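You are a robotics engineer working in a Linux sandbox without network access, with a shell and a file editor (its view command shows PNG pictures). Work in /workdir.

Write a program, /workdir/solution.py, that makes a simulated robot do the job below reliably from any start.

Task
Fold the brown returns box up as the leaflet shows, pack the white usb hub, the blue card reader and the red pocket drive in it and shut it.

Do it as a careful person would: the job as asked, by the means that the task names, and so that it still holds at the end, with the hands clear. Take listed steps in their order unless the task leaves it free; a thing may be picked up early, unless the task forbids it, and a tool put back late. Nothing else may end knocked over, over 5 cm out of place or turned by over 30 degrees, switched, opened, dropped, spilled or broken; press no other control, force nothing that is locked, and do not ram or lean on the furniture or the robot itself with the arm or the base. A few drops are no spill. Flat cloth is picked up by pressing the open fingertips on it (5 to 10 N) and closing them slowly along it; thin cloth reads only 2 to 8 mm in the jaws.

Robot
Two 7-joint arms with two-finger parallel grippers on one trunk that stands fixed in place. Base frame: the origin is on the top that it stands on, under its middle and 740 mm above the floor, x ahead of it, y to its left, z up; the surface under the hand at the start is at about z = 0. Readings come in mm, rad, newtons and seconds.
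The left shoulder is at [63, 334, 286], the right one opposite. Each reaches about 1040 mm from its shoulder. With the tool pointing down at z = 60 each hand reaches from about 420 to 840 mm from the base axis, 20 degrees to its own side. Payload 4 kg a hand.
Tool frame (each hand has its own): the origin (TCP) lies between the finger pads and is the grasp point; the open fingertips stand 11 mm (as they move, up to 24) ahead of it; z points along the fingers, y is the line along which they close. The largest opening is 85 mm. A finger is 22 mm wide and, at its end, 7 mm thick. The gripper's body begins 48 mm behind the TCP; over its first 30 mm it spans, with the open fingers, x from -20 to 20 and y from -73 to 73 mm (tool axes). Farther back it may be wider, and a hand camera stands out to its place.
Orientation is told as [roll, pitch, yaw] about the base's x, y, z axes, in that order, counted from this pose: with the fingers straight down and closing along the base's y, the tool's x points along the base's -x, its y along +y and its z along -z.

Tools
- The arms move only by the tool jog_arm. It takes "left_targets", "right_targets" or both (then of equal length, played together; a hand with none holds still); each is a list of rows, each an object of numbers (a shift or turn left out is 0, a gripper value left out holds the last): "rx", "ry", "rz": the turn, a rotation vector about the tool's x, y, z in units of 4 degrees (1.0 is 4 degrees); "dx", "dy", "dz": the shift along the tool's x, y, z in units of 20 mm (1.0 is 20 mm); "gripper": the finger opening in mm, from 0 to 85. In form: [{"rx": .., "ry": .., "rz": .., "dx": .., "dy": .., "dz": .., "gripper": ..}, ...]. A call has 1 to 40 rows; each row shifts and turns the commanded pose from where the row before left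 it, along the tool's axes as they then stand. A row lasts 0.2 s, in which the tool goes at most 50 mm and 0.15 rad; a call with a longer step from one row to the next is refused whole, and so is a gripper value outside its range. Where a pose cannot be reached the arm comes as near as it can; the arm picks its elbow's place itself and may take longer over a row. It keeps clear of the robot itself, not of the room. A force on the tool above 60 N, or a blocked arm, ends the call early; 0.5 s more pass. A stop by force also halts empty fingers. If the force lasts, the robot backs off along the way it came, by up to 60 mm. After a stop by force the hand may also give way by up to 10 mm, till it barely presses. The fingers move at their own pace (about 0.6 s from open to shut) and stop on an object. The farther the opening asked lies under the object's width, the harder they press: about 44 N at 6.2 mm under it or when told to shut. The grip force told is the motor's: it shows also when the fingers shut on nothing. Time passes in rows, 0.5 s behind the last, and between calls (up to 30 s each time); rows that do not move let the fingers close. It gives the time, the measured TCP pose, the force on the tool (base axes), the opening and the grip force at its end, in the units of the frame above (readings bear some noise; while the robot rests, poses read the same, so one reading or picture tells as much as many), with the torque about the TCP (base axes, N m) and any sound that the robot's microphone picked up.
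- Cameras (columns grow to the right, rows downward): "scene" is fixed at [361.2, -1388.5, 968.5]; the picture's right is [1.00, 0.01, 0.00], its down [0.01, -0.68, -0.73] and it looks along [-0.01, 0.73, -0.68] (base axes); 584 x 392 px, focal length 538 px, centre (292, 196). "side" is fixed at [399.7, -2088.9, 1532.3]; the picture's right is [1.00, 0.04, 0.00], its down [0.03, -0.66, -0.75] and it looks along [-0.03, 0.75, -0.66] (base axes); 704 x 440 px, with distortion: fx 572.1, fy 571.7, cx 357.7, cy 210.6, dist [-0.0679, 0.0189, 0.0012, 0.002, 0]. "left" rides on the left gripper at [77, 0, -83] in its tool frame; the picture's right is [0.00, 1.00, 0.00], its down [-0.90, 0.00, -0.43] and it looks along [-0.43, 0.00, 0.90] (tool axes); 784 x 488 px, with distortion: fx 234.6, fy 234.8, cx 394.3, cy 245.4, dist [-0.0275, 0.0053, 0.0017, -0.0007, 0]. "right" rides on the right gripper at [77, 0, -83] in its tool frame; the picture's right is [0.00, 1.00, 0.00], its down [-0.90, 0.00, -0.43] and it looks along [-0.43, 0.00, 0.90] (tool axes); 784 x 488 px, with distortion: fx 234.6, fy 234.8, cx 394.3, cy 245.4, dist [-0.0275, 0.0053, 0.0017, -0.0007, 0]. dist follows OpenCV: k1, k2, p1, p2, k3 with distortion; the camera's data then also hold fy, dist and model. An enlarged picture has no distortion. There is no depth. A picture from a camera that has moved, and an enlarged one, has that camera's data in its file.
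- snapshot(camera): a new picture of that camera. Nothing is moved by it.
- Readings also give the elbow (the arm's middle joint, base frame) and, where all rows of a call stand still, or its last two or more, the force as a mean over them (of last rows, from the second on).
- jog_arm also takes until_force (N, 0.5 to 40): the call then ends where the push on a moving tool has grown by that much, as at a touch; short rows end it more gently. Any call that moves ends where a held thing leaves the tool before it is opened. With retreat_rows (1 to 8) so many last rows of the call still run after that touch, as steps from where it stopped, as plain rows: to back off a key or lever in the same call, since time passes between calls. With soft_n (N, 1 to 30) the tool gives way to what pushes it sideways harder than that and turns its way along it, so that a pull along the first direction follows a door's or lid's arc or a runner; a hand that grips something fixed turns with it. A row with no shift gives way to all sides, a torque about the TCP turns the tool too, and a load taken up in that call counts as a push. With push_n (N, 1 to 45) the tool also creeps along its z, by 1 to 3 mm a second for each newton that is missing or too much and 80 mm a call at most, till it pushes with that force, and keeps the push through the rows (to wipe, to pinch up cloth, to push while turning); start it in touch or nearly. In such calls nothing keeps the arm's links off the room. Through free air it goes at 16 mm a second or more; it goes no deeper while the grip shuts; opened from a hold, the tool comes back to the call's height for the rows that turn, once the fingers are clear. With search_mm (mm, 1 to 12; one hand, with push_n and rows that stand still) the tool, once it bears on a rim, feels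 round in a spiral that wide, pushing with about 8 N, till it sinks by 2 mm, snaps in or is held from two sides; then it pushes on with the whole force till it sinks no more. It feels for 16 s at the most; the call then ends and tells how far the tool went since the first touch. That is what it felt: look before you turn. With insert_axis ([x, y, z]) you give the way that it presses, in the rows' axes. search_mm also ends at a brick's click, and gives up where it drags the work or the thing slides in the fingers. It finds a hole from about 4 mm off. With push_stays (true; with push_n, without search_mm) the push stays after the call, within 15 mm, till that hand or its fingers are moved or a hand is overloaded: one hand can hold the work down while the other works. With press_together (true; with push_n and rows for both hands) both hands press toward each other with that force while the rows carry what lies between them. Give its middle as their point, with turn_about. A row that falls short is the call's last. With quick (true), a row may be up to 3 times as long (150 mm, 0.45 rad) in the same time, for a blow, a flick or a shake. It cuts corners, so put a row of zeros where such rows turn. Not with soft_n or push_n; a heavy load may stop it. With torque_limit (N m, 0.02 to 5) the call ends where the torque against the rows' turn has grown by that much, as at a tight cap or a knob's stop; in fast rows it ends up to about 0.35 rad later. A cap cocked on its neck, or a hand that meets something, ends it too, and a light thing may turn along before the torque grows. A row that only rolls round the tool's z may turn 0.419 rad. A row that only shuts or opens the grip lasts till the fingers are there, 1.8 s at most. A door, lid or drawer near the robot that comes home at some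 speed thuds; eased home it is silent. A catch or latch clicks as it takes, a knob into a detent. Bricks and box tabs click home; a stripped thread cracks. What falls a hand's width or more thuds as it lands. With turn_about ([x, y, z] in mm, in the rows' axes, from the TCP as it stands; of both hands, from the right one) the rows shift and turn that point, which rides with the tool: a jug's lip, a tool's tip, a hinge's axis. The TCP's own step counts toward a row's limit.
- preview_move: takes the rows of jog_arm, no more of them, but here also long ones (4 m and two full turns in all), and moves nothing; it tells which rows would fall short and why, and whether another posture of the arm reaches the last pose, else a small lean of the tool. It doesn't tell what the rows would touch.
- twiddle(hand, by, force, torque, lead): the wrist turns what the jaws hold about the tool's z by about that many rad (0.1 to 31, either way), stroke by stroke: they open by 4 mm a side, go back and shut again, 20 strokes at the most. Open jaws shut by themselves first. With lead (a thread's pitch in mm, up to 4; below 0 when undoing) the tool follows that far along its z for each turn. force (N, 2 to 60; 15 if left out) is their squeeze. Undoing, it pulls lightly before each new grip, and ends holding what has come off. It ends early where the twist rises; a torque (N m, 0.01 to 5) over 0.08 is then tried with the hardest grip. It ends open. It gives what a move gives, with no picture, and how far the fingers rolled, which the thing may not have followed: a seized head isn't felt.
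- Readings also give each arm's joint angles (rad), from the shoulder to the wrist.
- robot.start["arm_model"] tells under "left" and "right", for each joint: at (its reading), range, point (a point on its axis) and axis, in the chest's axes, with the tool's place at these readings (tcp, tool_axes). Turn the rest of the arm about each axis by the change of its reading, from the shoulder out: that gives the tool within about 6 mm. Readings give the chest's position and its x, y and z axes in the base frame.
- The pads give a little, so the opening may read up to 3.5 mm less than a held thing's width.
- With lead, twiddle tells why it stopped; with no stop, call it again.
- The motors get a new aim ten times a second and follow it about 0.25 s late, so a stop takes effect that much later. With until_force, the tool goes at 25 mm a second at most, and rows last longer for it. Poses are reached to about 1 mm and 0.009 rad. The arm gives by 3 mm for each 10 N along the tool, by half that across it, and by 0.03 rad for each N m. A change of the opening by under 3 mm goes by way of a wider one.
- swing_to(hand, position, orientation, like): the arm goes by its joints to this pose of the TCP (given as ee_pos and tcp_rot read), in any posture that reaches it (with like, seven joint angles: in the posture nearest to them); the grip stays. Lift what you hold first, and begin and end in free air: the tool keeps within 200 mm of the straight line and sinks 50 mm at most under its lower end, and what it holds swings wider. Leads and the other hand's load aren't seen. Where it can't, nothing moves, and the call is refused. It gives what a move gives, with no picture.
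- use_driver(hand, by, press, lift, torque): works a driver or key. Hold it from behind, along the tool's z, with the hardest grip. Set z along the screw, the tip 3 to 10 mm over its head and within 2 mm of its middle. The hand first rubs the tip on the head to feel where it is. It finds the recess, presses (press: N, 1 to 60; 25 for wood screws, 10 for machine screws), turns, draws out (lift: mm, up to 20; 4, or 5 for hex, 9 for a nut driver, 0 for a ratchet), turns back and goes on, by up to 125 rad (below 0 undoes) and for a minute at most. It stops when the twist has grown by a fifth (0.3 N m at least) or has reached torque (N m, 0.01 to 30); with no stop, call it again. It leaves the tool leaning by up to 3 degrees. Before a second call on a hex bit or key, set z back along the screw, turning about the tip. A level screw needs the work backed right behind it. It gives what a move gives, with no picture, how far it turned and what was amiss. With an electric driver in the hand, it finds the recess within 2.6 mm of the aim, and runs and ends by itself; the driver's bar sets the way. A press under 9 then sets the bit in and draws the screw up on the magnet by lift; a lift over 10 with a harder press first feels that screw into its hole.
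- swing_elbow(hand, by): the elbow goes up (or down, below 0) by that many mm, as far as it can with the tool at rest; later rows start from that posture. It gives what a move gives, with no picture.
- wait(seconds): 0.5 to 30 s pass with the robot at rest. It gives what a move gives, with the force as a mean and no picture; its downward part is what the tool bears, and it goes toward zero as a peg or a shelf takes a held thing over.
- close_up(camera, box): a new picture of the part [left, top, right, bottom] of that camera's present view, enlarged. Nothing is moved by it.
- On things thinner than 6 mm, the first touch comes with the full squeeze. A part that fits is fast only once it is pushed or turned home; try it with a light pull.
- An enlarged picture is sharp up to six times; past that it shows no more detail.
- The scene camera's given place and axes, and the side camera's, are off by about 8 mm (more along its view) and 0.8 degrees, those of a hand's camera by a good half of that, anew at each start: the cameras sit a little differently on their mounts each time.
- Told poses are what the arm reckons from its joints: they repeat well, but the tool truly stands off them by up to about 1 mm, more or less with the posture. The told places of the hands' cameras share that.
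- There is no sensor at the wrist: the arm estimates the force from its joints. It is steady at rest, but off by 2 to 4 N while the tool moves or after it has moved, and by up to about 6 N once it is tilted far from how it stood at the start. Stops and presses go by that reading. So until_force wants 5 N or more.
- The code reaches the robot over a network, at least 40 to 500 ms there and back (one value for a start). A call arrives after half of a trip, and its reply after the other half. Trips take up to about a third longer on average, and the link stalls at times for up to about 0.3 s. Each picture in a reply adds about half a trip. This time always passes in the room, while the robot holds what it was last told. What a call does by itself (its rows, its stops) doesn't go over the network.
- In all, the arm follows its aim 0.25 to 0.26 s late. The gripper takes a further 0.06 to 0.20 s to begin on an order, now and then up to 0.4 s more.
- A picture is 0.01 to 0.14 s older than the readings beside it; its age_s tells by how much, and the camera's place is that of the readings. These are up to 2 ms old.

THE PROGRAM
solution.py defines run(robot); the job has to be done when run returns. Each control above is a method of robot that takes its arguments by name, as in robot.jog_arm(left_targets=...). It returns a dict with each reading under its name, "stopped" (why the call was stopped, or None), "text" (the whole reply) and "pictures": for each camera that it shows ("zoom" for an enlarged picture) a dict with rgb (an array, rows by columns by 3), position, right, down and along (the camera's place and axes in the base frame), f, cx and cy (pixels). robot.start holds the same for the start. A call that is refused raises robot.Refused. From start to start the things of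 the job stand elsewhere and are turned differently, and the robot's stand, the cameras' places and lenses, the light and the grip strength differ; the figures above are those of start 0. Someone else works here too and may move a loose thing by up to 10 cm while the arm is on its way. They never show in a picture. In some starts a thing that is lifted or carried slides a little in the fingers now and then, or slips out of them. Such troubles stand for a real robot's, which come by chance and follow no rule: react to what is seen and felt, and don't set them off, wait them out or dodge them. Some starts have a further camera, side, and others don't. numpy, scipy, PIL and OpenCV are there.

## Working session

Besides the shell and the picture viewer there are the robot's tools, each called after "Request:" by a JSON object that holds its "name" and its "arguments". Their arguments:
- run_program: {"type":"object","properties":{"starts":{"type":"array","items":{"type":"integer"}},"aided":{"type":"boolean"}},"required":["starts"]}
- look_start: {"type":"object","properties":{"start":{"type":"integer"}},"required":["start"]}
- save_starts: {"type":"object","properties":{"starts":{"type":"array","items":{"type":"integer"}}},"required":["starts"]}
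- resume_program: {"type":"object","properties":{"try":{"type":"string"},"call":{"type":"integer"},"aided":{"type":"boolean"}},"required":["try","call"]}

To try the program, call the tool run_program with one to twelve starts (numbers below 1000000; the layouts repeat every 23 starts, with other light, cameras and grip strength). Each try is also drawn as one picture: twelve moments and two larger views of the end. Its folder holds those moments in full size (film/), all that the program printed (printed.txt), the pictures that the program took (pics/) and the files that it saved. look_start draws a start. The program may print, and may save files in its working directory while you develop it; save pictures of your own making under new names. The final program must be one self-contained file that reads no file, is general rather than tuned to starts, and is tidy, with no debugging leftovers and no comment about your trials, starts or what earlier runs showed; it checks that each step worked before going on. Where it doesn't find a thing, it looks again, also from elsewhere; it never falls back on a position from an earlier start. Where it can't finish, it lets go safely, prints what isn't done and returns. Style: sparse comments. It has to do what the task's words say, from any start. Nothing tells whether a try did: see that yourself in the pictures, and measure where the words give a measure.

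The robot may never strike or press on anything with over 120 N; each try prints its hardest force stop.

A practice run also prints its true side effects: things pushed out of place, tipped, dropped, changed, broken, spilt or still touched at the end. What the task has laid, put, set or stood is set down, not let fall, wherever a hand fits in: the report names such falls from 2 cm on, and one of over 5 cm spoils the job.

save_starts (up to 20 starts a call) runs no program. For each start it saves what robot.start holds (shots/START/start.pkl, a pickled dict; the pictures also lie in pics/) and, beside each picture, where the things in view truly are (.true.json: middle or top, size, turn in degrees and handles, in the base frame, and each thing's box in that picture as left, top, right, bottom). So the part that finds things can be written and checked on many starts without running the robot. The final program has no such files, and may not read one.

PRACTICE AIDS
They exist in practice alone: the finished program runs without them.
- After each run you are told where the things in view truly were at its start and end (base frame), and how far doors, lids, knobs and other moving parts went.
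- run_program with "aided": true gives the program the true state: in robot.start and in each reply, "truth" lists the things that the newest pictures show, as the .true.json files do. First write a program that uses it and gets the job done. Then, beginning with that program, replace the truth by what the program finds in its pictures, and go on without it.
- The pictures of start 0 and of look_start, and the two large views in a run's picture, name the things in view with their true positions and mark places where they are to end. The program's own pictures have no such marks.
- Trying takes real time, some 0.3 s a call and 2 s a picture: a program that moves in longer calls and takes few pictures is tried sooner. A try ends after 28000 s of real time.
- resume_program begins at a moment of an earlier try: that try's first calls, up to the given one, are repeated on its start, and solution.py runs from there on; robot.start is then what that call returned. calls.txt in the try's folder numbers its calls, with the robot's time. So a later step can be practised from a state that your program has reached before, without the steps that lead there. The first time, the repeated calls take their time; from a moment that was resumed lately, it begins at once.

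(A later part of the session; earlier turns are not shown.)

```bash
cd /workdir && cat src/g1_view* src/g2_eyes*
```

```text
MOUNT_SPREAD = np.array([3, 3, 7, .35, .35, .35])


def sort_colours(a, b, light):
    """From the logarithms of red/green, blue/green and green, each counted from the table's own."""
    table = (abs(a) < .13) & (abs(b + .08) < .21) & (light > -1.8)
    card = (abs(a - .47) < .16) & (b < .45 - 1.2 * a) & (light > -2.2)
    return {'table': table, 'card': card, 'off': ~table,
            'paper': (abs(a - .26) < .09) & (abs(b - .16) < .11) & (light > -.5),
            'red': (a > .52) & (b > .1 - .45 * a) & (light > -2) | (a > .34) & (b > 0) & (light > .1),
            'blue': (a < .13) & (b > .3) & (light > -1.5) | (a < .22) & (b > .26) & (light > 0)}


def hidden(eye, P, C, r):
    """Which of the points lie behind the balls."""
    rays, to = unit(P - eye), C - eye
    along = rays @ to.T
    behind = (along > 0) & (along < np.linalg.norm(P - eye, axis=-1)[..., None]) & (np.sum(to * to, 1) - along ** 2 < r ** 2)
    return behind[..., np.linalg.norm(to, axis=1) > r + 15].any(-1)


class View:
    """An undistorted picture, sorted into colours where the robot does not hide the table.
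    Views of one camera share its tints and the error of its mount."""

    def __init__(self, picture, tints, mount, balls):
        self.f = np.array([picture['f'], picture.get('fy', picture['f'])])
        self.centre = np.array([picture['cx'], picture['cy']]) - .5
        self.told = rigid(np.transpose([picture[k] for k in ('right', 'down', 'along')]), picture['position'])
        self.mount, rgb = mount, picture['rgb']
        self.size = np.array(rgb.shape[1::-1])
        if picture.get('dist') is not None:
            lens = np.vstack([np.column_stack([np.diag(self.f), self.centre]), EZ])
            rgb = cv2.undistort(rgb, lens, np.array(picture['dist']))
        r, g, b = np.moveaxis(np.log(cv2.GaussianBlur(rgb.astype('f4'), (0, 0), .7) + 2), -1, 0)
        shade = np.stack([r - g, b - g, g])
        lit = (b < g + .05) & (b > r - .15) & (g > 3.9)
        greenest = np.percentile(np.where(lit, r - g, 0), 2)
        if greenest < -.14:
            tints.append(np.median(shade[:, lit & (r - g < greenest + .1)], 1))
        tint = np.median(tints or [(-.24, -.18, 4.6)], 0)
        rays = (np.stack(np.meshgrid(*(np.arange(2, n, 4) for n in self.size)), -1) - self.centre) / self.f
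        far = apply(self.told, np.dstack([rays, np.ones(rays.shape[:2])]) * 5000)
        free = cv2.resize(hidden(self.told[:3, 3], far, *balls).astype('u1'), g.shape[::-1]) == 0
        self.colours = {name: mask & free for name, mask in sort_colours(*shade - tint[:, None, None]).items()}

    def project(self, P, mount=None):
        """Pixels, and pixels per mm; the latter is 0 for what is not in front of the camera."""
        mount = self.mount if mount is None else mount
        local = apply(inv(self.told @ rigid(cv2.Rodrigues(np.radians(mount[3:]))[0], mount[:3])), P)
        depth = np.maximum(local[..., 2], 10)
        return local[..., :2] / depth[..., None] * self.f + self.centre, np.where(depth > 10, self.f[0] / depth, 0)

    def read(self, image, pixels):
        u, v = np.moveaxis(np.clip(pixels + 1.5, 0, self.size + 1).astype(int), -1, 0)
        return np.pad(image, 1)[v, u]

    def at(self, image, P):
        pixels, scale = self.project(P)
        return self.read(image, pixels) * (scale > 0)

    def covered(self, slabs):
        mask = np.zeros(self.size[::-1], 'u1')
        for part in slabs:
            pixels, scale = self.project(part)
            if scale.any():
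                cv2.fillConvexPoly(mask, cv2.convexHull((pixels[scale > 0] * 8).astype('i4')), 1, shift=3)
        return mask > 0

    def silhouette(self, slabs):
        """Stretches of the slabs' edges that bound the whole: number, face, pixel, outward normal, pixels per mm."""
        mask = self.covered(slabs)
        (A, a), (B, b) = (self.project(np.concatenate([np.roll(part, k, 0) for part in slabs])) for k in (0, 1))
        number = np.tile(np.nonzero((a * b).all(1))[0], 2)
        normal = unit((A - B)[number].sum(1)[:, ::-1] * (1, -1) + 1e-9) * np.repeat((1, -1), len(number) // 2)[:, None]
        middle, scale = self.project(stretches(slabs))
        face = np.argmax(np.sum(middle[number] * normal[:, None], -1), 1)
        pixel = middle[number, face]
        keep = (np.abs(pixel - self.size / 2) < self.size / 2 - 5).all(1)
        for out in (2, 4):
            keep &= ~self.read(mask, pixel + out * normal)
        return number[keep], face[keep], pixel[keep], normal[keep], scale[number, face][keep]

    def edges(self, pixel, normal, reach, inside, outside):
        """How many pixels outward from each point the one colour gives way to the other; nan where it does not."""
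        t = np.arange(-60, 60.1, .5)
        lines = (pixel[:, None] + t[:, None] * normal[:, None]).astype('f4')
        sign = self.colours[inside].astype('f4') - self.colours[outside]
        s = cv2.remap(cv2.GaussianBlur(sign, (0, 0), .9), lines, None, cv2.INTER_LINEAR)
        crossing = (s > 0) & (np.roll(s, -1, 1) <= 0) & (np.roll(s, 5, 1) > .4) & (np.roll(s, -6, 1) < -.4)
        far = np.where(crossing, np.abs(t), 999)
        rows, k = np.arange(len(s)), np.argmin(far[:, :-1], 1)
        offset = t[k] + .5 * s[rows, k] / np.maximum(s[rows, k] - s[rows, k + 1], 1e-6)
        return np.where(far[rows, k] < np.minimum(reach + 1, 55), offset, np.nan)


def slab(outline, thickness, spacing):
    """Nodes (n, 2, 3) round the lower and the upper face of a convex slab."""
    nodes = np.concatenate([np.linspace(a, b, 1 + int(np.hypot(*np.subtract(a, b)) / spacing), endpoint=False)
                            for a, b in zip(outline, outline[1:] + outline[:1])])
    return np.stack([np.column_stack([nodes, np.full(len(nodes), z)]) for z in (0, thickness)], 1)


def stretches(slabs):
    return np.concatenate([(part + np.roll(part, 1, 0)) / 2 for part in slabs])


def numbers(T, *more):
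    return np.array([T[0, 3], T[1, 3], yaw_of(T), *more])


def spots(frame, half, step):
    return apply(frame, [(x, y, 0) for x in np.arange(-half[0], half[0], step) for y in np.arange(-half[1], half[1], step)])


class Shape:
    """A thing's slabs as a function of its numbers, of which the first are x, y and yaw."""

    def __init__(self, parts, inside, outside, grain, enough=0, full_turn=360):
        self.parts, self.inside, self.outside = parts, inside, outside
        self.grain, self.enough, self.yaws = grain, enough, range(0, full_turn, 10)

    def slabs(self, x):
        return [apply(flat(*x[:3]), part) for part in self.parts(x[3:])]

    def fit(self, views, x, spread, reaches=(24, 12, 6, 4, 3), mounts=()):
        """Moves the numbers, and these cameras' mounts, till the silhouette lies on the edges in the views."""
        n, prior = len(x), np.concatenate([x, *(0 * m for m in mounts)])
        x, spread = np.concatenate([x, *mounts]), np.concatenate([spread, *[MOUNT_SPREAD] * len(mounts)])
        for reach in reaches:
            slabs, rows = self.slabs(x[:n]), [np.zeros((0, len(x) + 1))]
            nudged = np.array([stretches(self.slabs(x[:n] + .1 * d)) for d in np.eye(n)])
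            for view in views:
                number, face, pixel, normal, scale = view.silhouette(slabs)
                if not len(number):
                    continue
                change = np.zeros((len(x), len(number), 2))
                change[:n] = view.project(nudged[:, number, face])[0] - pixel
                for k in (n + 6 * i for i, mount in enumerate(mounts) if mount is view.mount):
                    points = stretches(slabs)[number, face]
                    change[k:k + 6] = [view.project(points, view.mount + .1 * d)[0] - pixel for d in np.eye(6)]
                offset = view.edges(pixel, normal, reach * scale, self.inside, self.outside)
                row = np.column_stack([np.sum(change * normal, -1).T * 10, offset]) / np.hypot(.5, .7 * scale)[:, None]
                rows.append(row[np.isfinite(offset)])
            J, r, step = np.concatenate(rows)[:, :-1], np.concatenate(rows)[:, -1], 0 * x
            for _ in range(5):
                weighted = J.T * .3 / (1 + ((r - J @ step) / (reach / 2.5)) ** 2)
                step = np.linalg.solve(weighted @ J + np.diag(spread ** -2.), weighted @ r + (prior - x) / spread ** 2)
            x = x + step
            for i, mount in enumerate(mounts):
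                mount[:] = x[n + 6 * i:n + 6 * i + 6]
        return x[:n]

    def verdict(self, views, x, slack=2):
        """How many stretches of the silhouette the views bear out, and how many they contradict."""
        slabs, good, bad = self.slabs(x), 0, 0
        for view in views:
            _, _, pixel, normal, scale = view.silhouette(slabs)
            step = normal * (1.5 + slack * scale[:, None])
            own, rest, mask = view.colours[self.inside], view.colours[self.outside], view.covered(slabs)
            good += np.sum(view.read(own, pixel - step) & view.read(rest, pixel + step))
            bad += np.sum(view.read(rest & mask, pixel - step) | view.read(own & ~mask, pixel + step))
        return good, bad

    def contradicted(self, views, x, slack=5):
        good, bad = self.verdict(views, x, slack)
        return bad > 13 + good / 5

    def best(self, views, guesses, spread, slack=2):
        """The fit that the views bear out best, the first guess being favoured; None if they bear out none."""
        fits = [self.fit(views, x, spread, np.maximum(slack, (self.grain * 1.2, self.grain * .7, 6, 4, 3))) for x in guesses]
        if not fits:
            return None
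        good, bad = np.transpose([self.verdict(views, x, slack) for x in fits])
        merit = np.where((good >= self.enough) & (bad < good * (.18 + (slack / 25) ** 2)), (good - 3 * bad) / (good + bad + 30), -9)
        merit[0] += .03
        return fits[np.argmax(merit)] if merit.max() > -8 else None

    def search(self, views, more, frame, half, count=5):
        """The few places in this rectangle where the thing's colour is seen inside it and the ground's around it."""
        parts = [part[:, 1] for part in self.parts(more)]
        inner = np.concatenate([.7 * part + .3 * part.mean(0) for part in parts])
        outer = np.concatenate([part + unit(part - part.mean(0)) * self.grain for part in parts]) * (1, 1, 0)
        for part in parts:
            hull = cv2.convexHull(part[:, :2].astype('f4'))
            outer = outer[[cv2.pointPolygonTest(hull, (u, v), True) < -self.grain / 3 for u, v, _ in outer.tolist()]]
        inner, outer = (points[::1 + len(points) // 50] for points in (inner, outer))
        images = [[view.colours[colour].astype('f4') for colour in (self.inside, self.outside)] for view in views]
        places = spots(frame, half, self.grain * .8)
        places = places[sum((view.at(own - rest, places + 5 * EZ) for view, (own, rest) in zip(views, images)), places[:, 2]) >= 0]
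        merit, yaws, found = np.zeros((len(places), len(self.yaws))), np.array(self.yaws), []
        for view, (own, rest) in zip(views, images):
            for (k, yaw), (points, image) in product(enumerate(yaws), ((inner, 2 * own - 2 * rest), (outer, rest - own / 2))):
                merit[:, k] += view.at(image, apply(flat(0, 0, yaw), points) + places[:, None]).mean(1)
        for _ in range(min(count, len(places))):
            i, k = np.unravel_index(np.argmax(merit), merit.shape)
            found.append(np.array([*places[i, :2], yaws[k], *more]))
            merit[np.ix_(np.linalg.norm(places - places[i], axis=1) < 2 * self.grain, np.cos(np.radians(yaws - yaws[k])) > .9)] = -99
        return found


def item_shape(name):
    length, width, height, _ = ITEMS[name]
    block = slab(symmetric([(length / 2, -width / 2), (length / 2, width / 2)]), height, 6) + EZ * BOARD / 2
    return Shape(lambda _: [block], name.split()[0], 'ground', 10, 18, 180)


CREASES = [name for name in PANELS if name != 'base']
CARD = [(name, slab(panel[3], BOARD, 9)) for name, panel in PANELS.items()] + \
       [('inner', slab(mirrored([(37.5, -190), (70.5, -190), (70.5, -196), (37.5, -196)], s), BOARD, 9)) for s in (-1, 1)]
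SHEET = slab(symmetric([(210, 0), (210, 305)]), 2, 15)
STAND = [apply(shift(0, -96.5) @ turn(EX, 60.2), SHEET), apply(shift(0, -96.5), SHEET * (1, .633, 1))]
BOX = Shape(lambda angles: [apply(panel_frame(name, dict(zip(CREASES, angles))), part) for name, part in CARD],
            'card', 'table', 20, 60)
LEAFLET = Shape(lambda _: STAND, 'paper', 'table', 30, 25)
TABLE = Shape(lambda half: [slab(symmetric([(1, -1), (1, 1)]), 0, .04) * (*half, 1)], 'table', 'off', 30)
SHAPES = {name: item_shape(name) for name in ITEMS}


CAMERA = np.array([77., 0., -83.])


class Sight(Planner):
    """Makes out the things in the pictures."""

    def __init__(self, robot):
        super().__init__(robot)
        self.tints = {camera: [] for camera in robot.start['pictures']}
        self.mounts = {camera: np.zeros(6) for camera in robot.start['pictures']}
        self.earlier, self.expected = dict(FLAT), {}

    def body(self):
        parts = [self.balls(hand) for hand in HANDS]
        parts += [(np.linspace(a, b, 16), np.full(16, size)) for a, b, size in MAST]
        return tuple(map(np.concatenate, zip(*parts)))

    def shoot(self, camera):
        picture = self.note(self.robot.snapshot(camera=camera))['pictures'][camera]
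        return View(picture, self.tints[camera], self.mounts[camera], self.body())

    def find_table(self, views, slack):
        P = spots(np.eye(4), (1500, 1500), 10)
        votes = sum(view.at(view.colours['table'] * 2 - view.colours['off'], P) for view in views)
        mask = cv2.morphologyEx((votes > 0).reshape(300, 300).astype('u1'), cv2.MORPH_OPEN, np.ones((4, 4), 'u1'))
        count, labels = cv2.connectedComponents(cv2.dilate(mask, np.ones((35, 35), 'u1')))
        if count < 2:
            return False
        top = (labels * mask).ravel() == 1 + np.argmax(np.bincount(labels[mask > 0])[1:])
        centre, size, yaw = cv2.minAreaRect(P[top, :2].astype('f4'))
        x = TABLE.fit(views, np.array([*centre, yaw, *np.divide(size, 2)]), np.array([20, 20, 3, 20, 20]),
                      np.maximum(slack, (50, 30, 16, 8)))
        self.table = flat(*x[:3]), x[3:]
        return True

    def find_leaflet(self, views, slack):
        """The wall runs along the table's edge behind it."""
        x = LEAFLET.best(views, LEAFLET.search(views, (), *self.table), np.array([30, 30, 10]), slack)
        if x is not None:
            self.leaflet, (frame, half) = flat(*x), self.table
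            sides = [(s * frame[:2, k], s * frame[:2, k] @ frame[:2, 3] + half[k] + 10) for k in (0, 1) for s in (1, -1)]
            self.wall = max(sides, key=lambda side: side[0] @ self.leaflet[:2, 1])
        return x is not None

    def box_numbers(self):
        return numbers(self.box, *(self.folds[name] for name in CREASES))

    def find_box(self, views, before=None, slack=2):
        """Each crease lies somewhere between its angle before the present step and its expected one."""
        was, last, now = (np.array([folds[name] for name in CREASES])
                          for folds in (self.earlier, before or self.folds, self.folds))
        moving = np.abs(now - was) > 6
        angles = [now] + [now + t * (was - now) * moving for t in (.5, 1, .25, .75, -.15) if moving.any()]
        angles += [last] if min(np.abs(last - a).max() for a in angles) > 6 else []
        spread = np.concatenate([(20, 20, 8), np.where(moving, 8, np.where(np.abs(now) > 3, 2, .3))])
        x = None
        if self.box is not None:
            x = BOX.best(views, [numbers(self.box, *a) for a in angles], spread, slack)
        if x is None:
            places = BOX.search(views, now, *self.table, count=4)
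            x = BOX.best(views, [np.append(p[:3], a) for p in places for a in angles[:3]], spread, slack)
        if x is not None:
            self.relocate(flat(*x[:3]))
            self.folds = {'base': 0, **dict(zip(CREASES, x[3:]))}
        return x is not None

    def relocate(self, box):
        """What is packed goes with the box."""
        for name in filter(self.packed, ITEMS):
            self.items[name] = box @ inv(self.box) @ self.items[name]
        self.box = box

    def find_item(self, name, views):
        """An item that is seen not to be in its place, and nowhere else, is forgotten."""
        shape, spread, x = SHAPES[name], np.array([20, 20, 15]), None
        standing = [part for part in BOX.slabs(self.box_numbers()) if part[..., 2].max() > 10]
        for view in views:
            leaflet = view.covered([apply(self.leaflet, part * (1.05, 1.1, 1.05)) for part in STAND])
            view.colours['white'] = view.colours['paper'] & ~leaflet
            view.colours['ground'] = (view.colours['table'] | view.colours['card']) & ~view.covered(standing) & ~leaflet
        if name in self.items:
            x = shape.best(views, [numbers(self.items[name])], spread)
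            if x is None and not shape.contradicted(views, numbers(self.items[name])):
                return
        if x is None:
            self.items.pop(name, None)
            x = shape.best(views, shape.search(views, (), *self.table), spread)
        if x is not None:
            on_card = panel_gap(np.array([[*x[:2], 0]]), np.ones(1), PANELS, self.box, self.folds, fingers=True) < -10
            self.items[name] = raised(flat(*x), BOARD * on_card)

    def packed(self, name):
        if name not in self.items or self.folds['back'] < 20:
            return False
        return bool((np.abs(apply(inv(self.box) @ self.items[name], footprint(name))[:, :2] - (0, 4)) < (88, 72)).all())


class Eyes(Sight):
    """Takes the hands' cameras to where they see what is wanted."""

    def rise(self, hand):
        here, arm = self.pose(hand), self.arms[hand]
        inward = unit(arm.base - here[:3, 3] * (1, 1, 0))
        for height, back in product((180, 130, 80), (0, 60, 120, 180)):
            way = [raised(here, 70), shift(*inward * back + EZ * height) @ here]
            Q, room = arm.follow(np.array([way]), start=self.joints(hand))
            if room[0] > .15 and self.free_space(hand, Q[0]).min() > SAFE:
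                return self.move(hand, way)

    def hover(self, points, height, earlier, hands=HANDS, offsets=None):
        """A view of the points from above, unlike those from the earlier poses; None if no hand gets one."""
        centre = (points.min(0) + points.max(0)) / 2 * (1, 1, 0)
        if offsets is None:
            offsets = [0 * EX] + [apply(turn(EZ, bearing), EX * radius) for radius in (80, 170, 300) for bearing in range(0, 360, 45)]
        columns = [np.linspace(arm.base, arm.base + 300 * EZ, 8) for arm in self.arms.values()]
        columns = np.concatenate(columns + [np.linspace(a, b, 12) for a, b, _ in MAST[::2]])
        poses, costs = [], []
        for offset, azimuth in product(offsets, range(0, 360, 30)):
            eye = centre + offset + height * EZ
            aim = turn(np.cross(EZ, offset + 1e-6), np.degrees(np.arctan2(np.linalg.norm(offset), height)))
            poses.append(shift(*eye) @ aim @ leaning(8, azimuth) @ shift(*-CAMERA))
            x, y, z = apply(inv(poses[-1] @ shift(*CAMERA) @ turn(EY, -25.6)), points).T
            seen = (np.abs(y) < 1.5 * z) & (x < .95 * z) & (x > -.15 * z) & ~hidden(eye, points, columns, np.full(len(columns), 45))
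            costs.append(np.linalg.norm(offset) / 6 + 100 * (1 - seen.mean()) +
                         sum(80 * np.exp(-np.dot(apart(poses[-1], T), (1 / 400, 1 / 1.2))) for T in earlier))
        best = self.choose(np.array(poses)[:, None], 85, PANELS, costs, hands)
        if best is None:
            return None
        _, hand, i, Q = best
        earlier.append(poses[i])
        cone = np.concatenate([points + t * (apply(poses[i], CAMERA) - points) for t in (.1, .35, .6)])
        cone = cone[np.linalg.norm((cone - self.arms[other(hand)].base)[:, :2], axis=1) > 200]
        try:
            with suppress(Failed):
                self.make_way(other(hand), Q, points=cone)
            self.travel(hand, poses[i], Q[0])
            self.grip(hand, 85)
        except Failed as trouble:
            print('Trouble:', trouble)
            return None
        return self.shoot(hand)

    def box_views(self, hands=HANDS, scales=(1, 1, 1.2, 1.2, 1, 1.3), offsets=None):
        points, earlier = outline_points(self.folds), []
        height = 230 + .32 * np.ptp(points[:, 1]) + .6 * max(0, points[:, 2].max() - 60)
        views = (self.hover(apply(self.box, points), height * scale, earlier, hands, offsets) for scale in scales)
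        return filter(None, views)

    def calibrate(self, scales):
        """Learns how the hands' cameras sit on their mounts, from views of the flat blank that have to agree."""
        spread, mounts = np.array([20, 20, 8] + [.01] * len(CREASES)), [self.mounts[hand] for hand in HANDS]
        for _ in range(3):
            views = [view for hand in HANDS for view in self.box_views([hand], scales)]
            x = BOX.best(views, BOX.search(views, np.zeros(len(CREASES)), *self.table), spread, 12)
            if x is not None:
                x = BOX.fit(views, x, spread, (20, 12, 8, 6, 4, 3, 3), mounts)
                self.box = flat(*x[:3])
                if not any(BOX.contradicted([view], x) for view in views):
                    return views
        raise Failed('the views of the blank do not agree')

    def survey(self):
        for hand in HANDS:
            self.rise(hand)
        views = [self.shoot(camera) for camera in self.mounts]
        for spin in (40, -80, 0):
            if self.find_table(views, 25) and self.find_leaflet(views, 25) and self.find_box(views, slack=25):
                break
            if not spin:
                raise Failed('the table, the leaflet or the blank is not to be seen')
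            for hand in HANDS:
                self.attempt(hand, [self.aim[hand] @ turn(EZ, spin)])
                views.append(self.shoot(hand))
        self.folds, self.wall = dict(FLAT), (self.wall[0], self.wall[1] - 40)
        views = [view for view in views if any(view.mount is self.mounts[hand] for hand in HANDS)] + self.calibrate((1, 1, 1))
        self.find_table(views, 0)
        self.find_leaflet(views, 6)
        for name in ITEMS:
            self.find_item(name, views)
        self.hunt()

    def hunt(self, first=None):
        """Looks all over the table for the items whose place is not known."""
        (frame, half), earlier = self.table, []
        along = np.eye(3)[np.argmax(half)] * half.max()
        centres = [frame @ shift(*k * along) for k in (.6, -.6, 0, .8, -.8)]
        for centre in 2 * [self.box if first is None else first, self.box, *centres]:
            lost = [name for name in ITEMS if name not in self.items]
            if not lost:
                return
            view = self.hover(spots(centre, (200, 200), 80), 380, earlier)
            for name in lost if view else ():
                self.find_item(name, [view])
        if len(self.items) < len(ITEMS):
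            raise Failed('the %s is not to be seen' % ' or the '.join(set(ITEMS) - set(self.items)))

    def overlook(self):
        """Looks at the box, whose expected folds may or may not have been made, and at what lies around it."""
        before, self.folds, self.expected = self.folds, {**self.folds, **self.expected}, {}
        aslant = [self.box[:3, :3] @ apply(turn(EZ, bearing), 280 * EX) for bearing in range(-20, 201, 20)]
        from_aside = list(islice(self.box_views(offsets=aslant), int(self.folds['lid'] > 60)))
        for view in self.box_views():
            if self.find_box([view, *from_aside], before) or from_aside and self.find_box([view], before):
                break
        else:
            raise Failed('the box is not to be made out')
        if LEAFLET.contradicted([view], numbers(self.leaflet), 10):
            self.find_leaflet([view], 6)
        for name in ITEMS:
            if not (self.packed(name) and self.folds['lid'] > 30):
                self.find_item(name, [view])
        self.hunt()

    def glance(self, hand):
        """The box's place as this hand sees it from where it is."""
        views = [self.shoot(hand)]
        if BOX.contradicted(views, self.box_numbers()):
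            raise Failed('the box is not where it was')
        return flat(*BOX.fit(views, self.box_numbers(), np.array([2, 2, .6] + [.01] * len(CREASES)), (6, 4, 3))[:3])

    def spot(self, name, hand):
        """Looks for an item with the hand that is over it; tells whether it is still where it was."""
        before = self.items[name]
        self.find_item(name, [self.shoot(hand)])
        if name not in self.items:
            self.hunt(before)
            return False
        turned = (yaw_of(inv(before) @ self.items[name]) + 90) % 180 - 90
        self.items[name] = shift(*self.items[name][:3, 3] - before[:3, 3]) @ before @ turn(EZ, turned)
        return apart(before, self.items[name])[0] < 15 and abs(turned) < 15
```

```bash
cd /workdir && cat src/a_geom* src/b_arm* src/c_blank* ; cat dev.py; cat lg; cat ed.py
```

```text
import re
from contextlib import suppress
from functools import partial
from itertools import islice, product

import cv2
import numpy as np
from scipy.sparse import coo_matrix
from scipy.sparse.csgraph import dijkstra
from scipy.spatial import cKDTree
from scipy.spatial.transform import Rotation as Rot

HANDS = ('left', 'right')
EX, EY, EZ = np.eye(3)
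TOOL_DOWN = np.diag([-1., 1., -1.])


class Failed(Exception):
    pass


def unit(v):
    v = np.asarray(v, float)
    return v / np.linalg.norm(v, axis=-1, keepdims=True)


def rigid(R, p):
    T = np.eye(4)
    T[:3, :3], T[:3, 3] = R, p
    return T


def shift(x=0., y=0., z=0.):
    return rigid(np.eye(3), (x, y, z))


def turn(axis, deg, about=(0., 0., 0.)):
    R = cv2.Rodrigues(unit(axis) * np.radians(deg))[0]
    return rigid(R, about - R @ np.asarray(about, float))


def flat(x, y, yaw):
    return shift(x, y) @ turn(EZ, yaw)


def raised(T, height):
    return shift(z=height) @ T


def yaw_of(T):
    return np.degrees(np.arctan2(T[1, 0], T[0, 0]))


def apply(T, P):
    return np.asarray(P, float) @ T[:3, :3].T + T[:3, 3]


def inv(T):
    return rigid(T[:3, :3].T, -T[:3, :3].T @ T[:3, 3])


def tool(p, z, x):
    z = unit(z)
    x = unit(np.asarray(x, float) - z * (z @ np.asarray(x, float)))
    return rigid(np.stack([x, np.cross(z, x), z], 1), p)


def apart(A, B):
    return np.linalg.norm(B[:3, 3] - A[:3, 3]), Rot.from_matrix(A[:3, :3].T @ B[:3, :3]).magnitude()


def between(A, B, n):
    spin = Rot.from_matrix(A[:3, :3].T @ B[:3, :3]).as_rotvec()
    return [rigid(A[:3, :3] @ cv2.Rodrigues(spin * t)[0], A[:3, 3] + (B[:3, 3] - A[:3, 3]) * t)
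            for t in np.arange(1, n + 1) / n]


def tip(opening):
    """How far the fingertips stand ahead of the TCP."""
    return np.sqrt(57.5 ** 2 - (37 - (85.4 - opening) / 2) ** 2) - 33.3


def segment_distance(P, a, b):
    a, d = np.asarray(a, float), np.subtract(b, a)
    t = np.clip((P - a) @ d / (d @ d), 0, 1)
    return np.linalg.norm(P - a - t[..., None] * d, axis=-1)


def block_distance(P, frame, low, high):
    local = apply(inv(frame), P)
    return np.linalg.norm(local - np.clip(local, low, high), axis=-1)


def sphere_gap(A, r, B, s):
    """Least gap between each set of balls A (..., k, 3) and the balls B (n, 3)."""
    far = np.sum(A * A, -1)[..., None] + np.sum(B * B, -1) - 2 * A @ B.T
    return (np.sqrt(np.maximum(far, 0)) - r[:, None] - s).min((-1, -2))


def other(hand):
    return HANDS[hand == 'left']


def hand_spheres(opening):
    """Rows of x, y, z, radius in the tool frame."""
    half, ahead = opening / 2, tip(opening)
    balls = [(0, 0, -70, 30), (0, 0, -110, 43), (0, 0, -150, 45), (0, 0, -195, 47), (0, 0, -240, 47),
             (85, 0, -97, 22), (55, 0, -108, 14), (-45, 0, -105, 30), (56, -24, -168, 26), (56, 24, -168, 26)]
    for s in (-1, 1):
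        balls += [(0, s * (half + 4), ahead - 13, 12), (0, s * (half + 12), ahead - 40, 19),
                  (0, s * (34 + .22 * opening), -48, 23)]
    return np.array(balls, float)


def placed_spheres(poses, opening):
    balls = hand_spheres(opening)
    return balls[:, :3] @ poses[..., :3, :3].swapaxes(-1, -2) + poses[..., None, :3, 3], balls[:, 3]


class Arm:
    LINKS = [(1, 3, t, 50) for t in (0, .17, .34, .5, .67, .84, 1)] + \
            [(3, 5, t, 47) for t in (.2, .4, .6, .8, 1)] + [(0, 1, t, 48) for t in (-1.1, -.6, 0, .5)]

    def __init__(self, model, chest):
        self.at = np.array(model['at'])
        self.low, self.high = np.array(model['range']).T
        self.points = np.array(model['point'] + [model['tcp']]) + chest
        self.axes = unit(model['axis'])
        self.tool_axes = Rot.from_matrix(np.array(model['tool_axes']).T).as_matrix()
        self.skew = np.array([np.cross(np.eye(3), a) for a in self.axes])
        self.skew2 = self.skew @ self.skew
        self.base = self.points[0] * (1, 1, 0)

    def forward(self, q):
        d = (q - self.at)[..., None, None]
        E = np.eye(3) + np.sin(d) * self.skew + (1 - np.cos(d)) * self.skew2
        P, A, R = np.empty((len(q), 8, 3)), np.empty((len(q), 7, 3)), np.eye(3)
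        P[:, 0] = self.points[0]
        for i in range(7):
            A[:, i] = R @ self.axes[i]
            R = R @ E[:, i]
            P[:, i + 1] = P[:, i] + R @ (self.points[i + 1] - self.points[i])
        return P, A, R @ self.tool_axes

    def pose(self, q):
        P, _, R = self.forward(q[None])
        return rigid(R[0], P[0, 7])

    def inverse(self, q, T, steps):
        """Least joint motion to the poses T, as the arm's own control does it; the last joint is left free."""
        q, miss, live = q.copy(), np.zeros(len(q)), np.arange(len(q))
        low, high = np.append(self.low[:6] + .08, -99), np.append(self.high[:6] - .08, 99)
        for _ in range(steps):
            P, A, R = self.forward(q[live])
            e = np.hstack([(T[live, :3, 3] - P[:, 7]) / 300,
                           Rot.from_matrix(T[live, :3, :3] @ R.transpose(0, 2, 1)).as_rotvec()])
            miss[live] = np.linalg.norm(e, axis=1)
            go = miss[live] > 3e-3
            live, P, A, e = live[go], P[go], A[go], e[go]
            if not len(live):
                break
            e /= np.maximum(1, miss[live] / .6)[:, None]
            J = np.concatenate([np.cross(A, P[:, 7:] - P[:, :7]) / 300, A], 2)
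            dq = J @ np.linalg.solve(J.transpose(0, 2, 1) @ J + 2e-3 * np.eye(6), e[..., None])
            q[live] = np.clip(q[live] + dq[..., 0], low, high)
        return q, miss

    def seed(self, T, swivel):
        wrist = T[:, :3, 3] - 310 * T[:, :3, 2] - self.base
        sense = self.axes[0, 2]
        q = np.tile([0, .6, 0, 1.4, 0, 1.1, 0], (len(T), 1))
        q[:, 0] = sense * (np.arctan2(wrist[:, 1], wrist[:, 0]) + swivel * .7)
        q[:, 2], q[:, 4] = -sense * swivel, sense * swivel * .5
        for _ in range(2):
            _, A, R = self.forward(q)
            x, want = R[:, :, 0], T[:, :3, 0]
            q[:, 6] += np.arctan2(np.sum(np.cross(x, want) * A[:, 6], 1), np.sum(x * want, 1))
        return q

    def follow(self, paths, swivel=0., start=None):
        """Joint angles along paths (n, steps, 4, 4), and the room that each leaves to the joints' ends."""
        q = self.seed(paths[:, 0], swivel) if start is None else np.tile(start, (len(paths), 1))
        Q, alive = np.zeros(paths.shape[:2] + (7,)), np.ones(len(paths), bool)
        for i in range(paths.shape[1]):
            if alive.any():
                q[alive], miss = self.inverse(q[alive], paths[alive, i], 8 if i else 25)
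                alive[alive] = miss < .01
            Q[:, i] = q
        if start is None:
            Q[..., 6] -= np.round((Q[..., 6].max(1) + Q[..., 6].min(1)) / (4 * np.pi))[:, None] * 2 * np.pi
        room = np.minimum(Q - self.low - (0, 0, 0, .25, 0, 0, 0), self.high - Q).min((1, 2))
        return Q, np.where(alive, room, -9)

    def spheres(self, q, opening):
        """Centres (..., k, 3) and radii (k) of the balls that stand for the hand and the arm."""
        P, _, R = self.forward(q.reshape(-1, 7))
        balls = hand_spheres(opening)
        hand = P[:, 7:] + balls[:, :3] @ R.transpose(0, 2, 1)
        links = np.stack([P[:, a] + t * (P[:, b] - P[:, a]) for a, b, t, _ in self.LINKS], 1)
        centres = np.concatenate([hand, links], 1)
        return centres.reshape(q.shape[:-1] + (-1, 3)), np.append(balls[:, 3], [l[3] for l in self.LINKS])


MAST = [((0, 0, 0), (0, 0, 50), 52), ((-100, 0, 85), (50, 0, 85), 42), ((0, 0, 100), (-130, 0, 700), 30),
        ((-110, -30, 730), (-110, 30, 730), 65)]


def leaflet_distance(P, frame):
    x, y, z = np.moveaxis(apply(inv(frame), P), -1, 0)
    across = np.stack([y, z], -1)
    side = np.minimum(segment_distance(across, (-97, 0), (60, 265)), segment_distance(across, (97, 0), (60, 265)))
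    side = np.where((y < 97) & (z < (y + 97) * 1.69), 0, side)
    return np.hypot(np.maximum(np.abs(x) - 210, 0), side)


BOARD = 3.


def mirrored(points, s):
    return [(s * x, y) for x, y in points]


def symmetric(half):
    return half + mirrored(half[::-1], -1)


def make_panels():
    """name: parent, a point of the crease, the way outward, outline; all in the flat blank."""
    panels = {
        'base': (None, (0, 0), (0, 1), symmetric([(96.5, -81.5), (96.5, 81.5)])),
        'front': ('base', (0, -81.5), (0, -1), symmetric([(96.5, -81.5), (96.5, -134.5)])),
        'rim': ('front', (0, -134.5), (0, -1), symmetric([(96.5, -134.5), (96.5, -141.2)])),
        'inner': ('rim', (0, -141.2), (0, -1), symmetric([(94, -141.2), (91.5, -193.2)])),
        'back': ('base', (0, 81.5), (0, 1), symmetric([(96.5, 81.5), (96.5, 134.6)])),
        'lid': ('back', (0, 134.6), (0, 1), symmetric([(92, 134.6), (92, 287.8)])),
        'flap': ('lid', (0, 287.8), (0, 1), symmetric([(87, 287.8), (76, 331.6)]))}
    for s in (-1, 1):
        panels['side', s] = ('base', (s * 96.5, 0), (s, 0),
                             mirrored([(96.5, -78), (150, -78), (150, 78), (96.5, 78)], s))
        panels['wing', s] = ('lid', (s * 92, 227), (s, 0),
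                             mirrored([(92, 141), (100, 143), (110, 150), (119, 160), (128, 175), (137, 192), (137, 265),
                                       (92, 282.5)], s))
        for e in (-1, 1):
            panels['ear', s, e] = (('side', s), (s * 123, e * 78), (0, e),
                                   mirrored([(100, e * 78), (149, e * 78), (147.7, e * 119), (138.5, e * 138),
                                             (100.3, e * 138)], s))
    return panels


PANELS = make_panels()
FLAT = dict.fromkeys(PANELS, 0.)
BOUNDS = {name: ((*np.min(panel[3], 0), 0), (*np.max(panel[3], 0), BOARD)) for name, panel in PANELS.items()}


def crease_turn(name, deg):
    _, point, out, _ = PANELS[name]
    return turn(np.cross((*out, 0), EZ), deg, (*point, BOARD / 2))


def panel_frame(name, folds):
    """Takes points of the flat blank to where that panel's points are with these folds."""
    if name == 'base':
        return np.eye(4)
    return panel_frame(PANELS[name][0], folds) @ crease_turn(name, folds.get(name, 0.))


def panel_gap(C, r, names, box, folds, fingers=False):
    """Least gap between a hand's balls (..., k, 3) and the panels; the fingers count only if asked for."""
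    counted = r > (0 if fingers else 20)
    gap = np.full(C.shape[:-2], 99.)
    for name in names:
        distance = block_distance(C[..., counted, :], box @ panel_frame(name, folds), *BOUNDS[name])
        gap = np.minimum(gap, (distance - r[counted]).min(-1) + (-10 if fingers else 15))
    return gap


def outline_points(folds):
    """Points along the edges of all panels."""
    points = []
    for name, (*_, outline) in PANELS.items():
        for a, b in zip(outline, outline[1:] + outline[:1]):
            edge = np.linspace((*a, 0), (*b, 0), 1 + int(np.hypot(*np.subtract(a, b)) / 45), endpoint=False)
            points.append(apply(panel_frame(name, folds), edge))
    return np.concatenate(points)


# length, width, height, and the item's place in the box
ITEMS = {'red pocket drive': (85, 50, 16, (-39, -6)), 'blue card reader': (70, 42, 17, (45, -6)),
         'white usb hub': (95, 32, 18, (0, 52))}


def footprint(name):
    length, width, *_ = ITEMS[name]
    return np.array([(x * length, y * width, 0) for x in (-.5, -.25, 0, .25, .5) for y in (-.5, 0, .5)])
try: np
except NameError: import numpy as np

import pickle, base64, time, traceback
np.set_printoptions(precision=1,suppress=True,linewidth=200)
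KEY={'front wall':'front','wall top':'rim','inner wall':'inner','back wall':'back','lid':'lid','lid flap':'flap'}
for _s,_n in((1,'right'),(-1,'left')):
    KEY[_n+' side']=('side',_s);KEY[_n+' lid wing']=('wing',_s);KEY[_n+' front ear']=('ear',_s,-1);KEY[_n+' back ear']=('ear',_s,1)
def short(k): return k if isinstance(k,str) else k[0]+''.join('-+'[a>0] for a in k[1:])
def xyy(T): return '(%.0f %.0f %.1f)'%(T[0,3],T[1,3],yaw_of(T))
def fl(t,z=0): return shift(z=z)@flat(*t['centre'][:2],t['yaw'])
KEEP=('table','wall','leaflet','box','folds','items','asked','clicks','mounts','tints','expected','truth')
def terr(T,t,sym=360):
    d=numbers(T)-numbers(fl(t)); d[2]=(d[2]+sym/2)%sym-sym/2; return '[%.1f %.1f %.1f]'%tuple(d)
NAMES=[]
np.set_printoptions(legacy='1.25')
class Dev:
    truth=None; told={}; shots=[]; t0=time.time()
    def say(s,*a): print('#%d t%.0f r%.0f'%(s.robot._n-1,s.state['time'],time.time()-s.t0),*a,flush=True)
    def note(s,rep):
        super().note(rep); s.eat(rep)
        if 'as much as was asked' in (rep.get('stopped') or '') and 'heard' not in rep['text']: return rep
        ex=[l for l in rep.get('text','').split('\n') if 'heard' in l or 'reach' in l]
        if rep.get('stopped') or ex: s.say('  !',(rep.get('stopped') or '')[:90],' '.join(ex)[:200])
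        return rep
    def attempt(s,hand,way,*a,**k):
        way=list(way); a0=s.aim[hand]; r=super().attempt(hand,way,*a,**k); d=apart(way[-1],s.pose(hand))
        if not r and 'push_n' not in k and d[0]>4 and np.linalg.norm(s.force(hand))<4: s.say('    drift %.1f mm %.1f deg'%(d[0],np.degrees(d[1])),'over %.0f mm %.0f deg'%(apart(a0,way[-1])[0],np.degrees(apart(a0,way[-1])[1])),traceback.extract_stack()[-3].name,s.joints(hand))
        return r
    def eat(s,rep):
        if s.truth is None: s.truth={}
        t=rep.get('truth')
        if t:
            for a in (t['things'] if isinstance(t,dict) else t): s.truth[a['name'].replace('brown returns box ','')]=a
    def true_box(s): return fl(s.truth['brown returns box'])
    def true_folds(s): return {KEY.get(k,k):v['now'] for k,v in s.truth.items() if 'now' in v}
    def news(s):
        if 'brown returns box' not in s.truth: return ''
        new={k:v for k,v in s.true_folds().items() if abs(v-s.told.get(k,0))>1.5}; s.told={**s.told,**new}
        return 'true '+xyy(s.true_box())+' '+' '.join('%s=%.0f'%(short(k),v) for k,v in new.items())
    def e(s,T,name='brown returns box'): return 'err'+terr(T,s.truth[name],180 if name in ITEMS else 360) if name in s.truth else xyy(T)
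    def shoot(s,hand):
        v=super().shoot(hand); v.n=s.robot._n-1
        s.shots.append(dict(n=s.robot._n-1,hand=hand,state={k:x for k,x in s.state.items() if k.startswith(HANDS)},truth=dict(s.truth),
                            box=s.box,folds=dict(s.folds),items=dict(s.items),mount=s.mounts[hand].copy(),tint=list(s.tints[hand]),table=s.table,leaflet=s.leaflet,
                            why=[f.name for f in traceback.extract_stack()[-8:-1]]))
        pickle.dump((s.robot.start['arm_model'],s.shots),open('shots.pkl','wb'))
        s.lastview=v
        return v
    def trace(s,tag,h,*a):
        a=[round(float(x),1) if isinstance(x,float) else x for x in a]
        if h is None: return s.say(tag,*a)
        if PEEK and s.truth.get('brown returns box'): s.note(s.robot.snapshot(camera='scene'))
        I=inv(s.box); T=I@s.pose(h); tp=apply(T,(0,0,tip(s.opening(h))))
        s.say('   ',tag,*a,h[0],'tip',tp,'F',I[:3,:3]@s.force(h),'op',s.opening(h),s.news() if PEEK else '')
    def bring(s,steps,places):
        k=NAMES.index(steps[0].name); s.say('== step',k,short(steps[0].name),'place',xyy(places[0]))
        if k==getattr(s,'stop',None): raise SystemExit
        pickle.dump((k,places,{a:getattr(s,a) for a in KEEP if hasattr(s,a)}),open('state_%d.pkl'%(s.robot._n-1),'wb'))
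        return super().bring(steps,places)
    def calibrate(s,scales):
        if max(s.folds.values())>20: return True
        s.say('calibrate: box',s.e(s.box),'wall',s.wall,'leaflet',s.e(s.leaflet,'box leaflet'))
        v=super().calibrate(scales); s.say('calibrated',len(v),s.e(s.box),*s.mounts.values()); return v
    def survey(s):
        super().survey()
        s.say('surveyed table',xyy(s.table[0]),s.table[1],'wall',s.wall,'leaflet',s.e(s.leaflet,'box leaflet'),*[s.e(T,n) for n,T in s.items.items()])
    def overlook(s):
        f0=dict(s.folds); ex=dict(s.expected); super().overlook(); tf=s.true_folds()
        off=['%s %.0f/%.0f'%(short(k),v,tf.get(k,np.nan)) for k,v in s.folds.items() if k in ex or abs(v-tf.get(k,v))>6 or (not tf and abs(v-f0[k])>3)]
        s.say('  look',s.e(s.box),BOX.verdict([s.lastview],s.box_numbers()),*off,'|',s.news())
    def glance(s,hand):
        try: T=super().glance(hand); s.say('  glance',hand[0],s.e(T),'held',s.e(s.box),BOX.verdict([s.lastview],s.box_numbers(),5)); return T
        except Failed: s.say('  glance NO',hand[0],'held',s.e(s.box),BOX.verdict([s.lastview],s.box_numbers(),5)); raise
    def spot(s,name,hand):
        r=super().spot(name,hand); s.say('  spot',name.split()[0],r,s.e(s.items[name],name),SHAPES[name].verdict([s.lastview],numbers(s.items[name]))); return r
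    def hunt(s,first=None):
        lost=[n for n in ITEMS if n not in s.items]
        if lost: s.say('  hunt',lost)
        super().hunt(first)
        if lost: s.say('  hunted',*[s.e(s.items[n],n) for n in lost])
def dev_run(robot,cls):
    x=cls(robot); x.eat(robot.start); steps=leaflet_steps(); NAMES[:]=[f.name for f in steps]
    try:
        if RESUME:
            k,places,d=pickle.loads(base64.b64decode(RESUME[min(RESUME,key=lambda t:abs(t-robot.start['time']))])); x.__dict__.update(d); x.earlier=x.folds; steps=steps[k:]; x.eat(robot.start)
            if 'exp' in globals(): return exp(x,steps,places)
        else:
            x.survey(); places=x.plan(steps); x.say('plan',*[xyy(p) for p,q in zip(places,[None]+places) if p is not q])
        x.stop=STOP and NAMES.index(steps[0].name)+STOP; x.work(steps,places); x.say('DONE')
    except Failed as e: x.say('FAILED',e); x.retreat()
    except SystemExit: x.say('STOP')
    x.say('memory',__import__('resource').getrusage(0).ru_maxrss//1000,'cpu %.0f'%time.process_time())
#!/bin/bash
# lg run from to : compact log
sed 's/np.int64(\(-\?[0-9]*\))/\1/g; s/np.float64(\(-\?[0-9.]*\))/\1/g' runs/$1/printed.txt | awk -v a=${2:-0} -v b=${3:-99999} '/^#/{n=substr($1,2)+0} n>=a&&n<=b' | sed -E 's/^(#[0-9]+) t[0-9]+ r[0-9]+ +/\1 /; s/  +/ /g' | cut -c1-${W:-170}
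def sub(f,a,b,n=1):
    import glob
    f=glob.glob('/workdir/src/'+f+'*')[0]; s=open(f).read(); assert s.count(a)==n,(f,a,s.count(a)); open(f,'w').write(s.replace(a,b))
def cut(f,a,b,new):
    import glob
    f=glob.glob('/workdir/src/'+f+'*')[0]; s=open(f).read(); assert s.count(a)==1,(a,s.count(a)); i=s.index(a); j=s.index(b,i); open(f,'w').write(s[:i]+new+s[j:])
```

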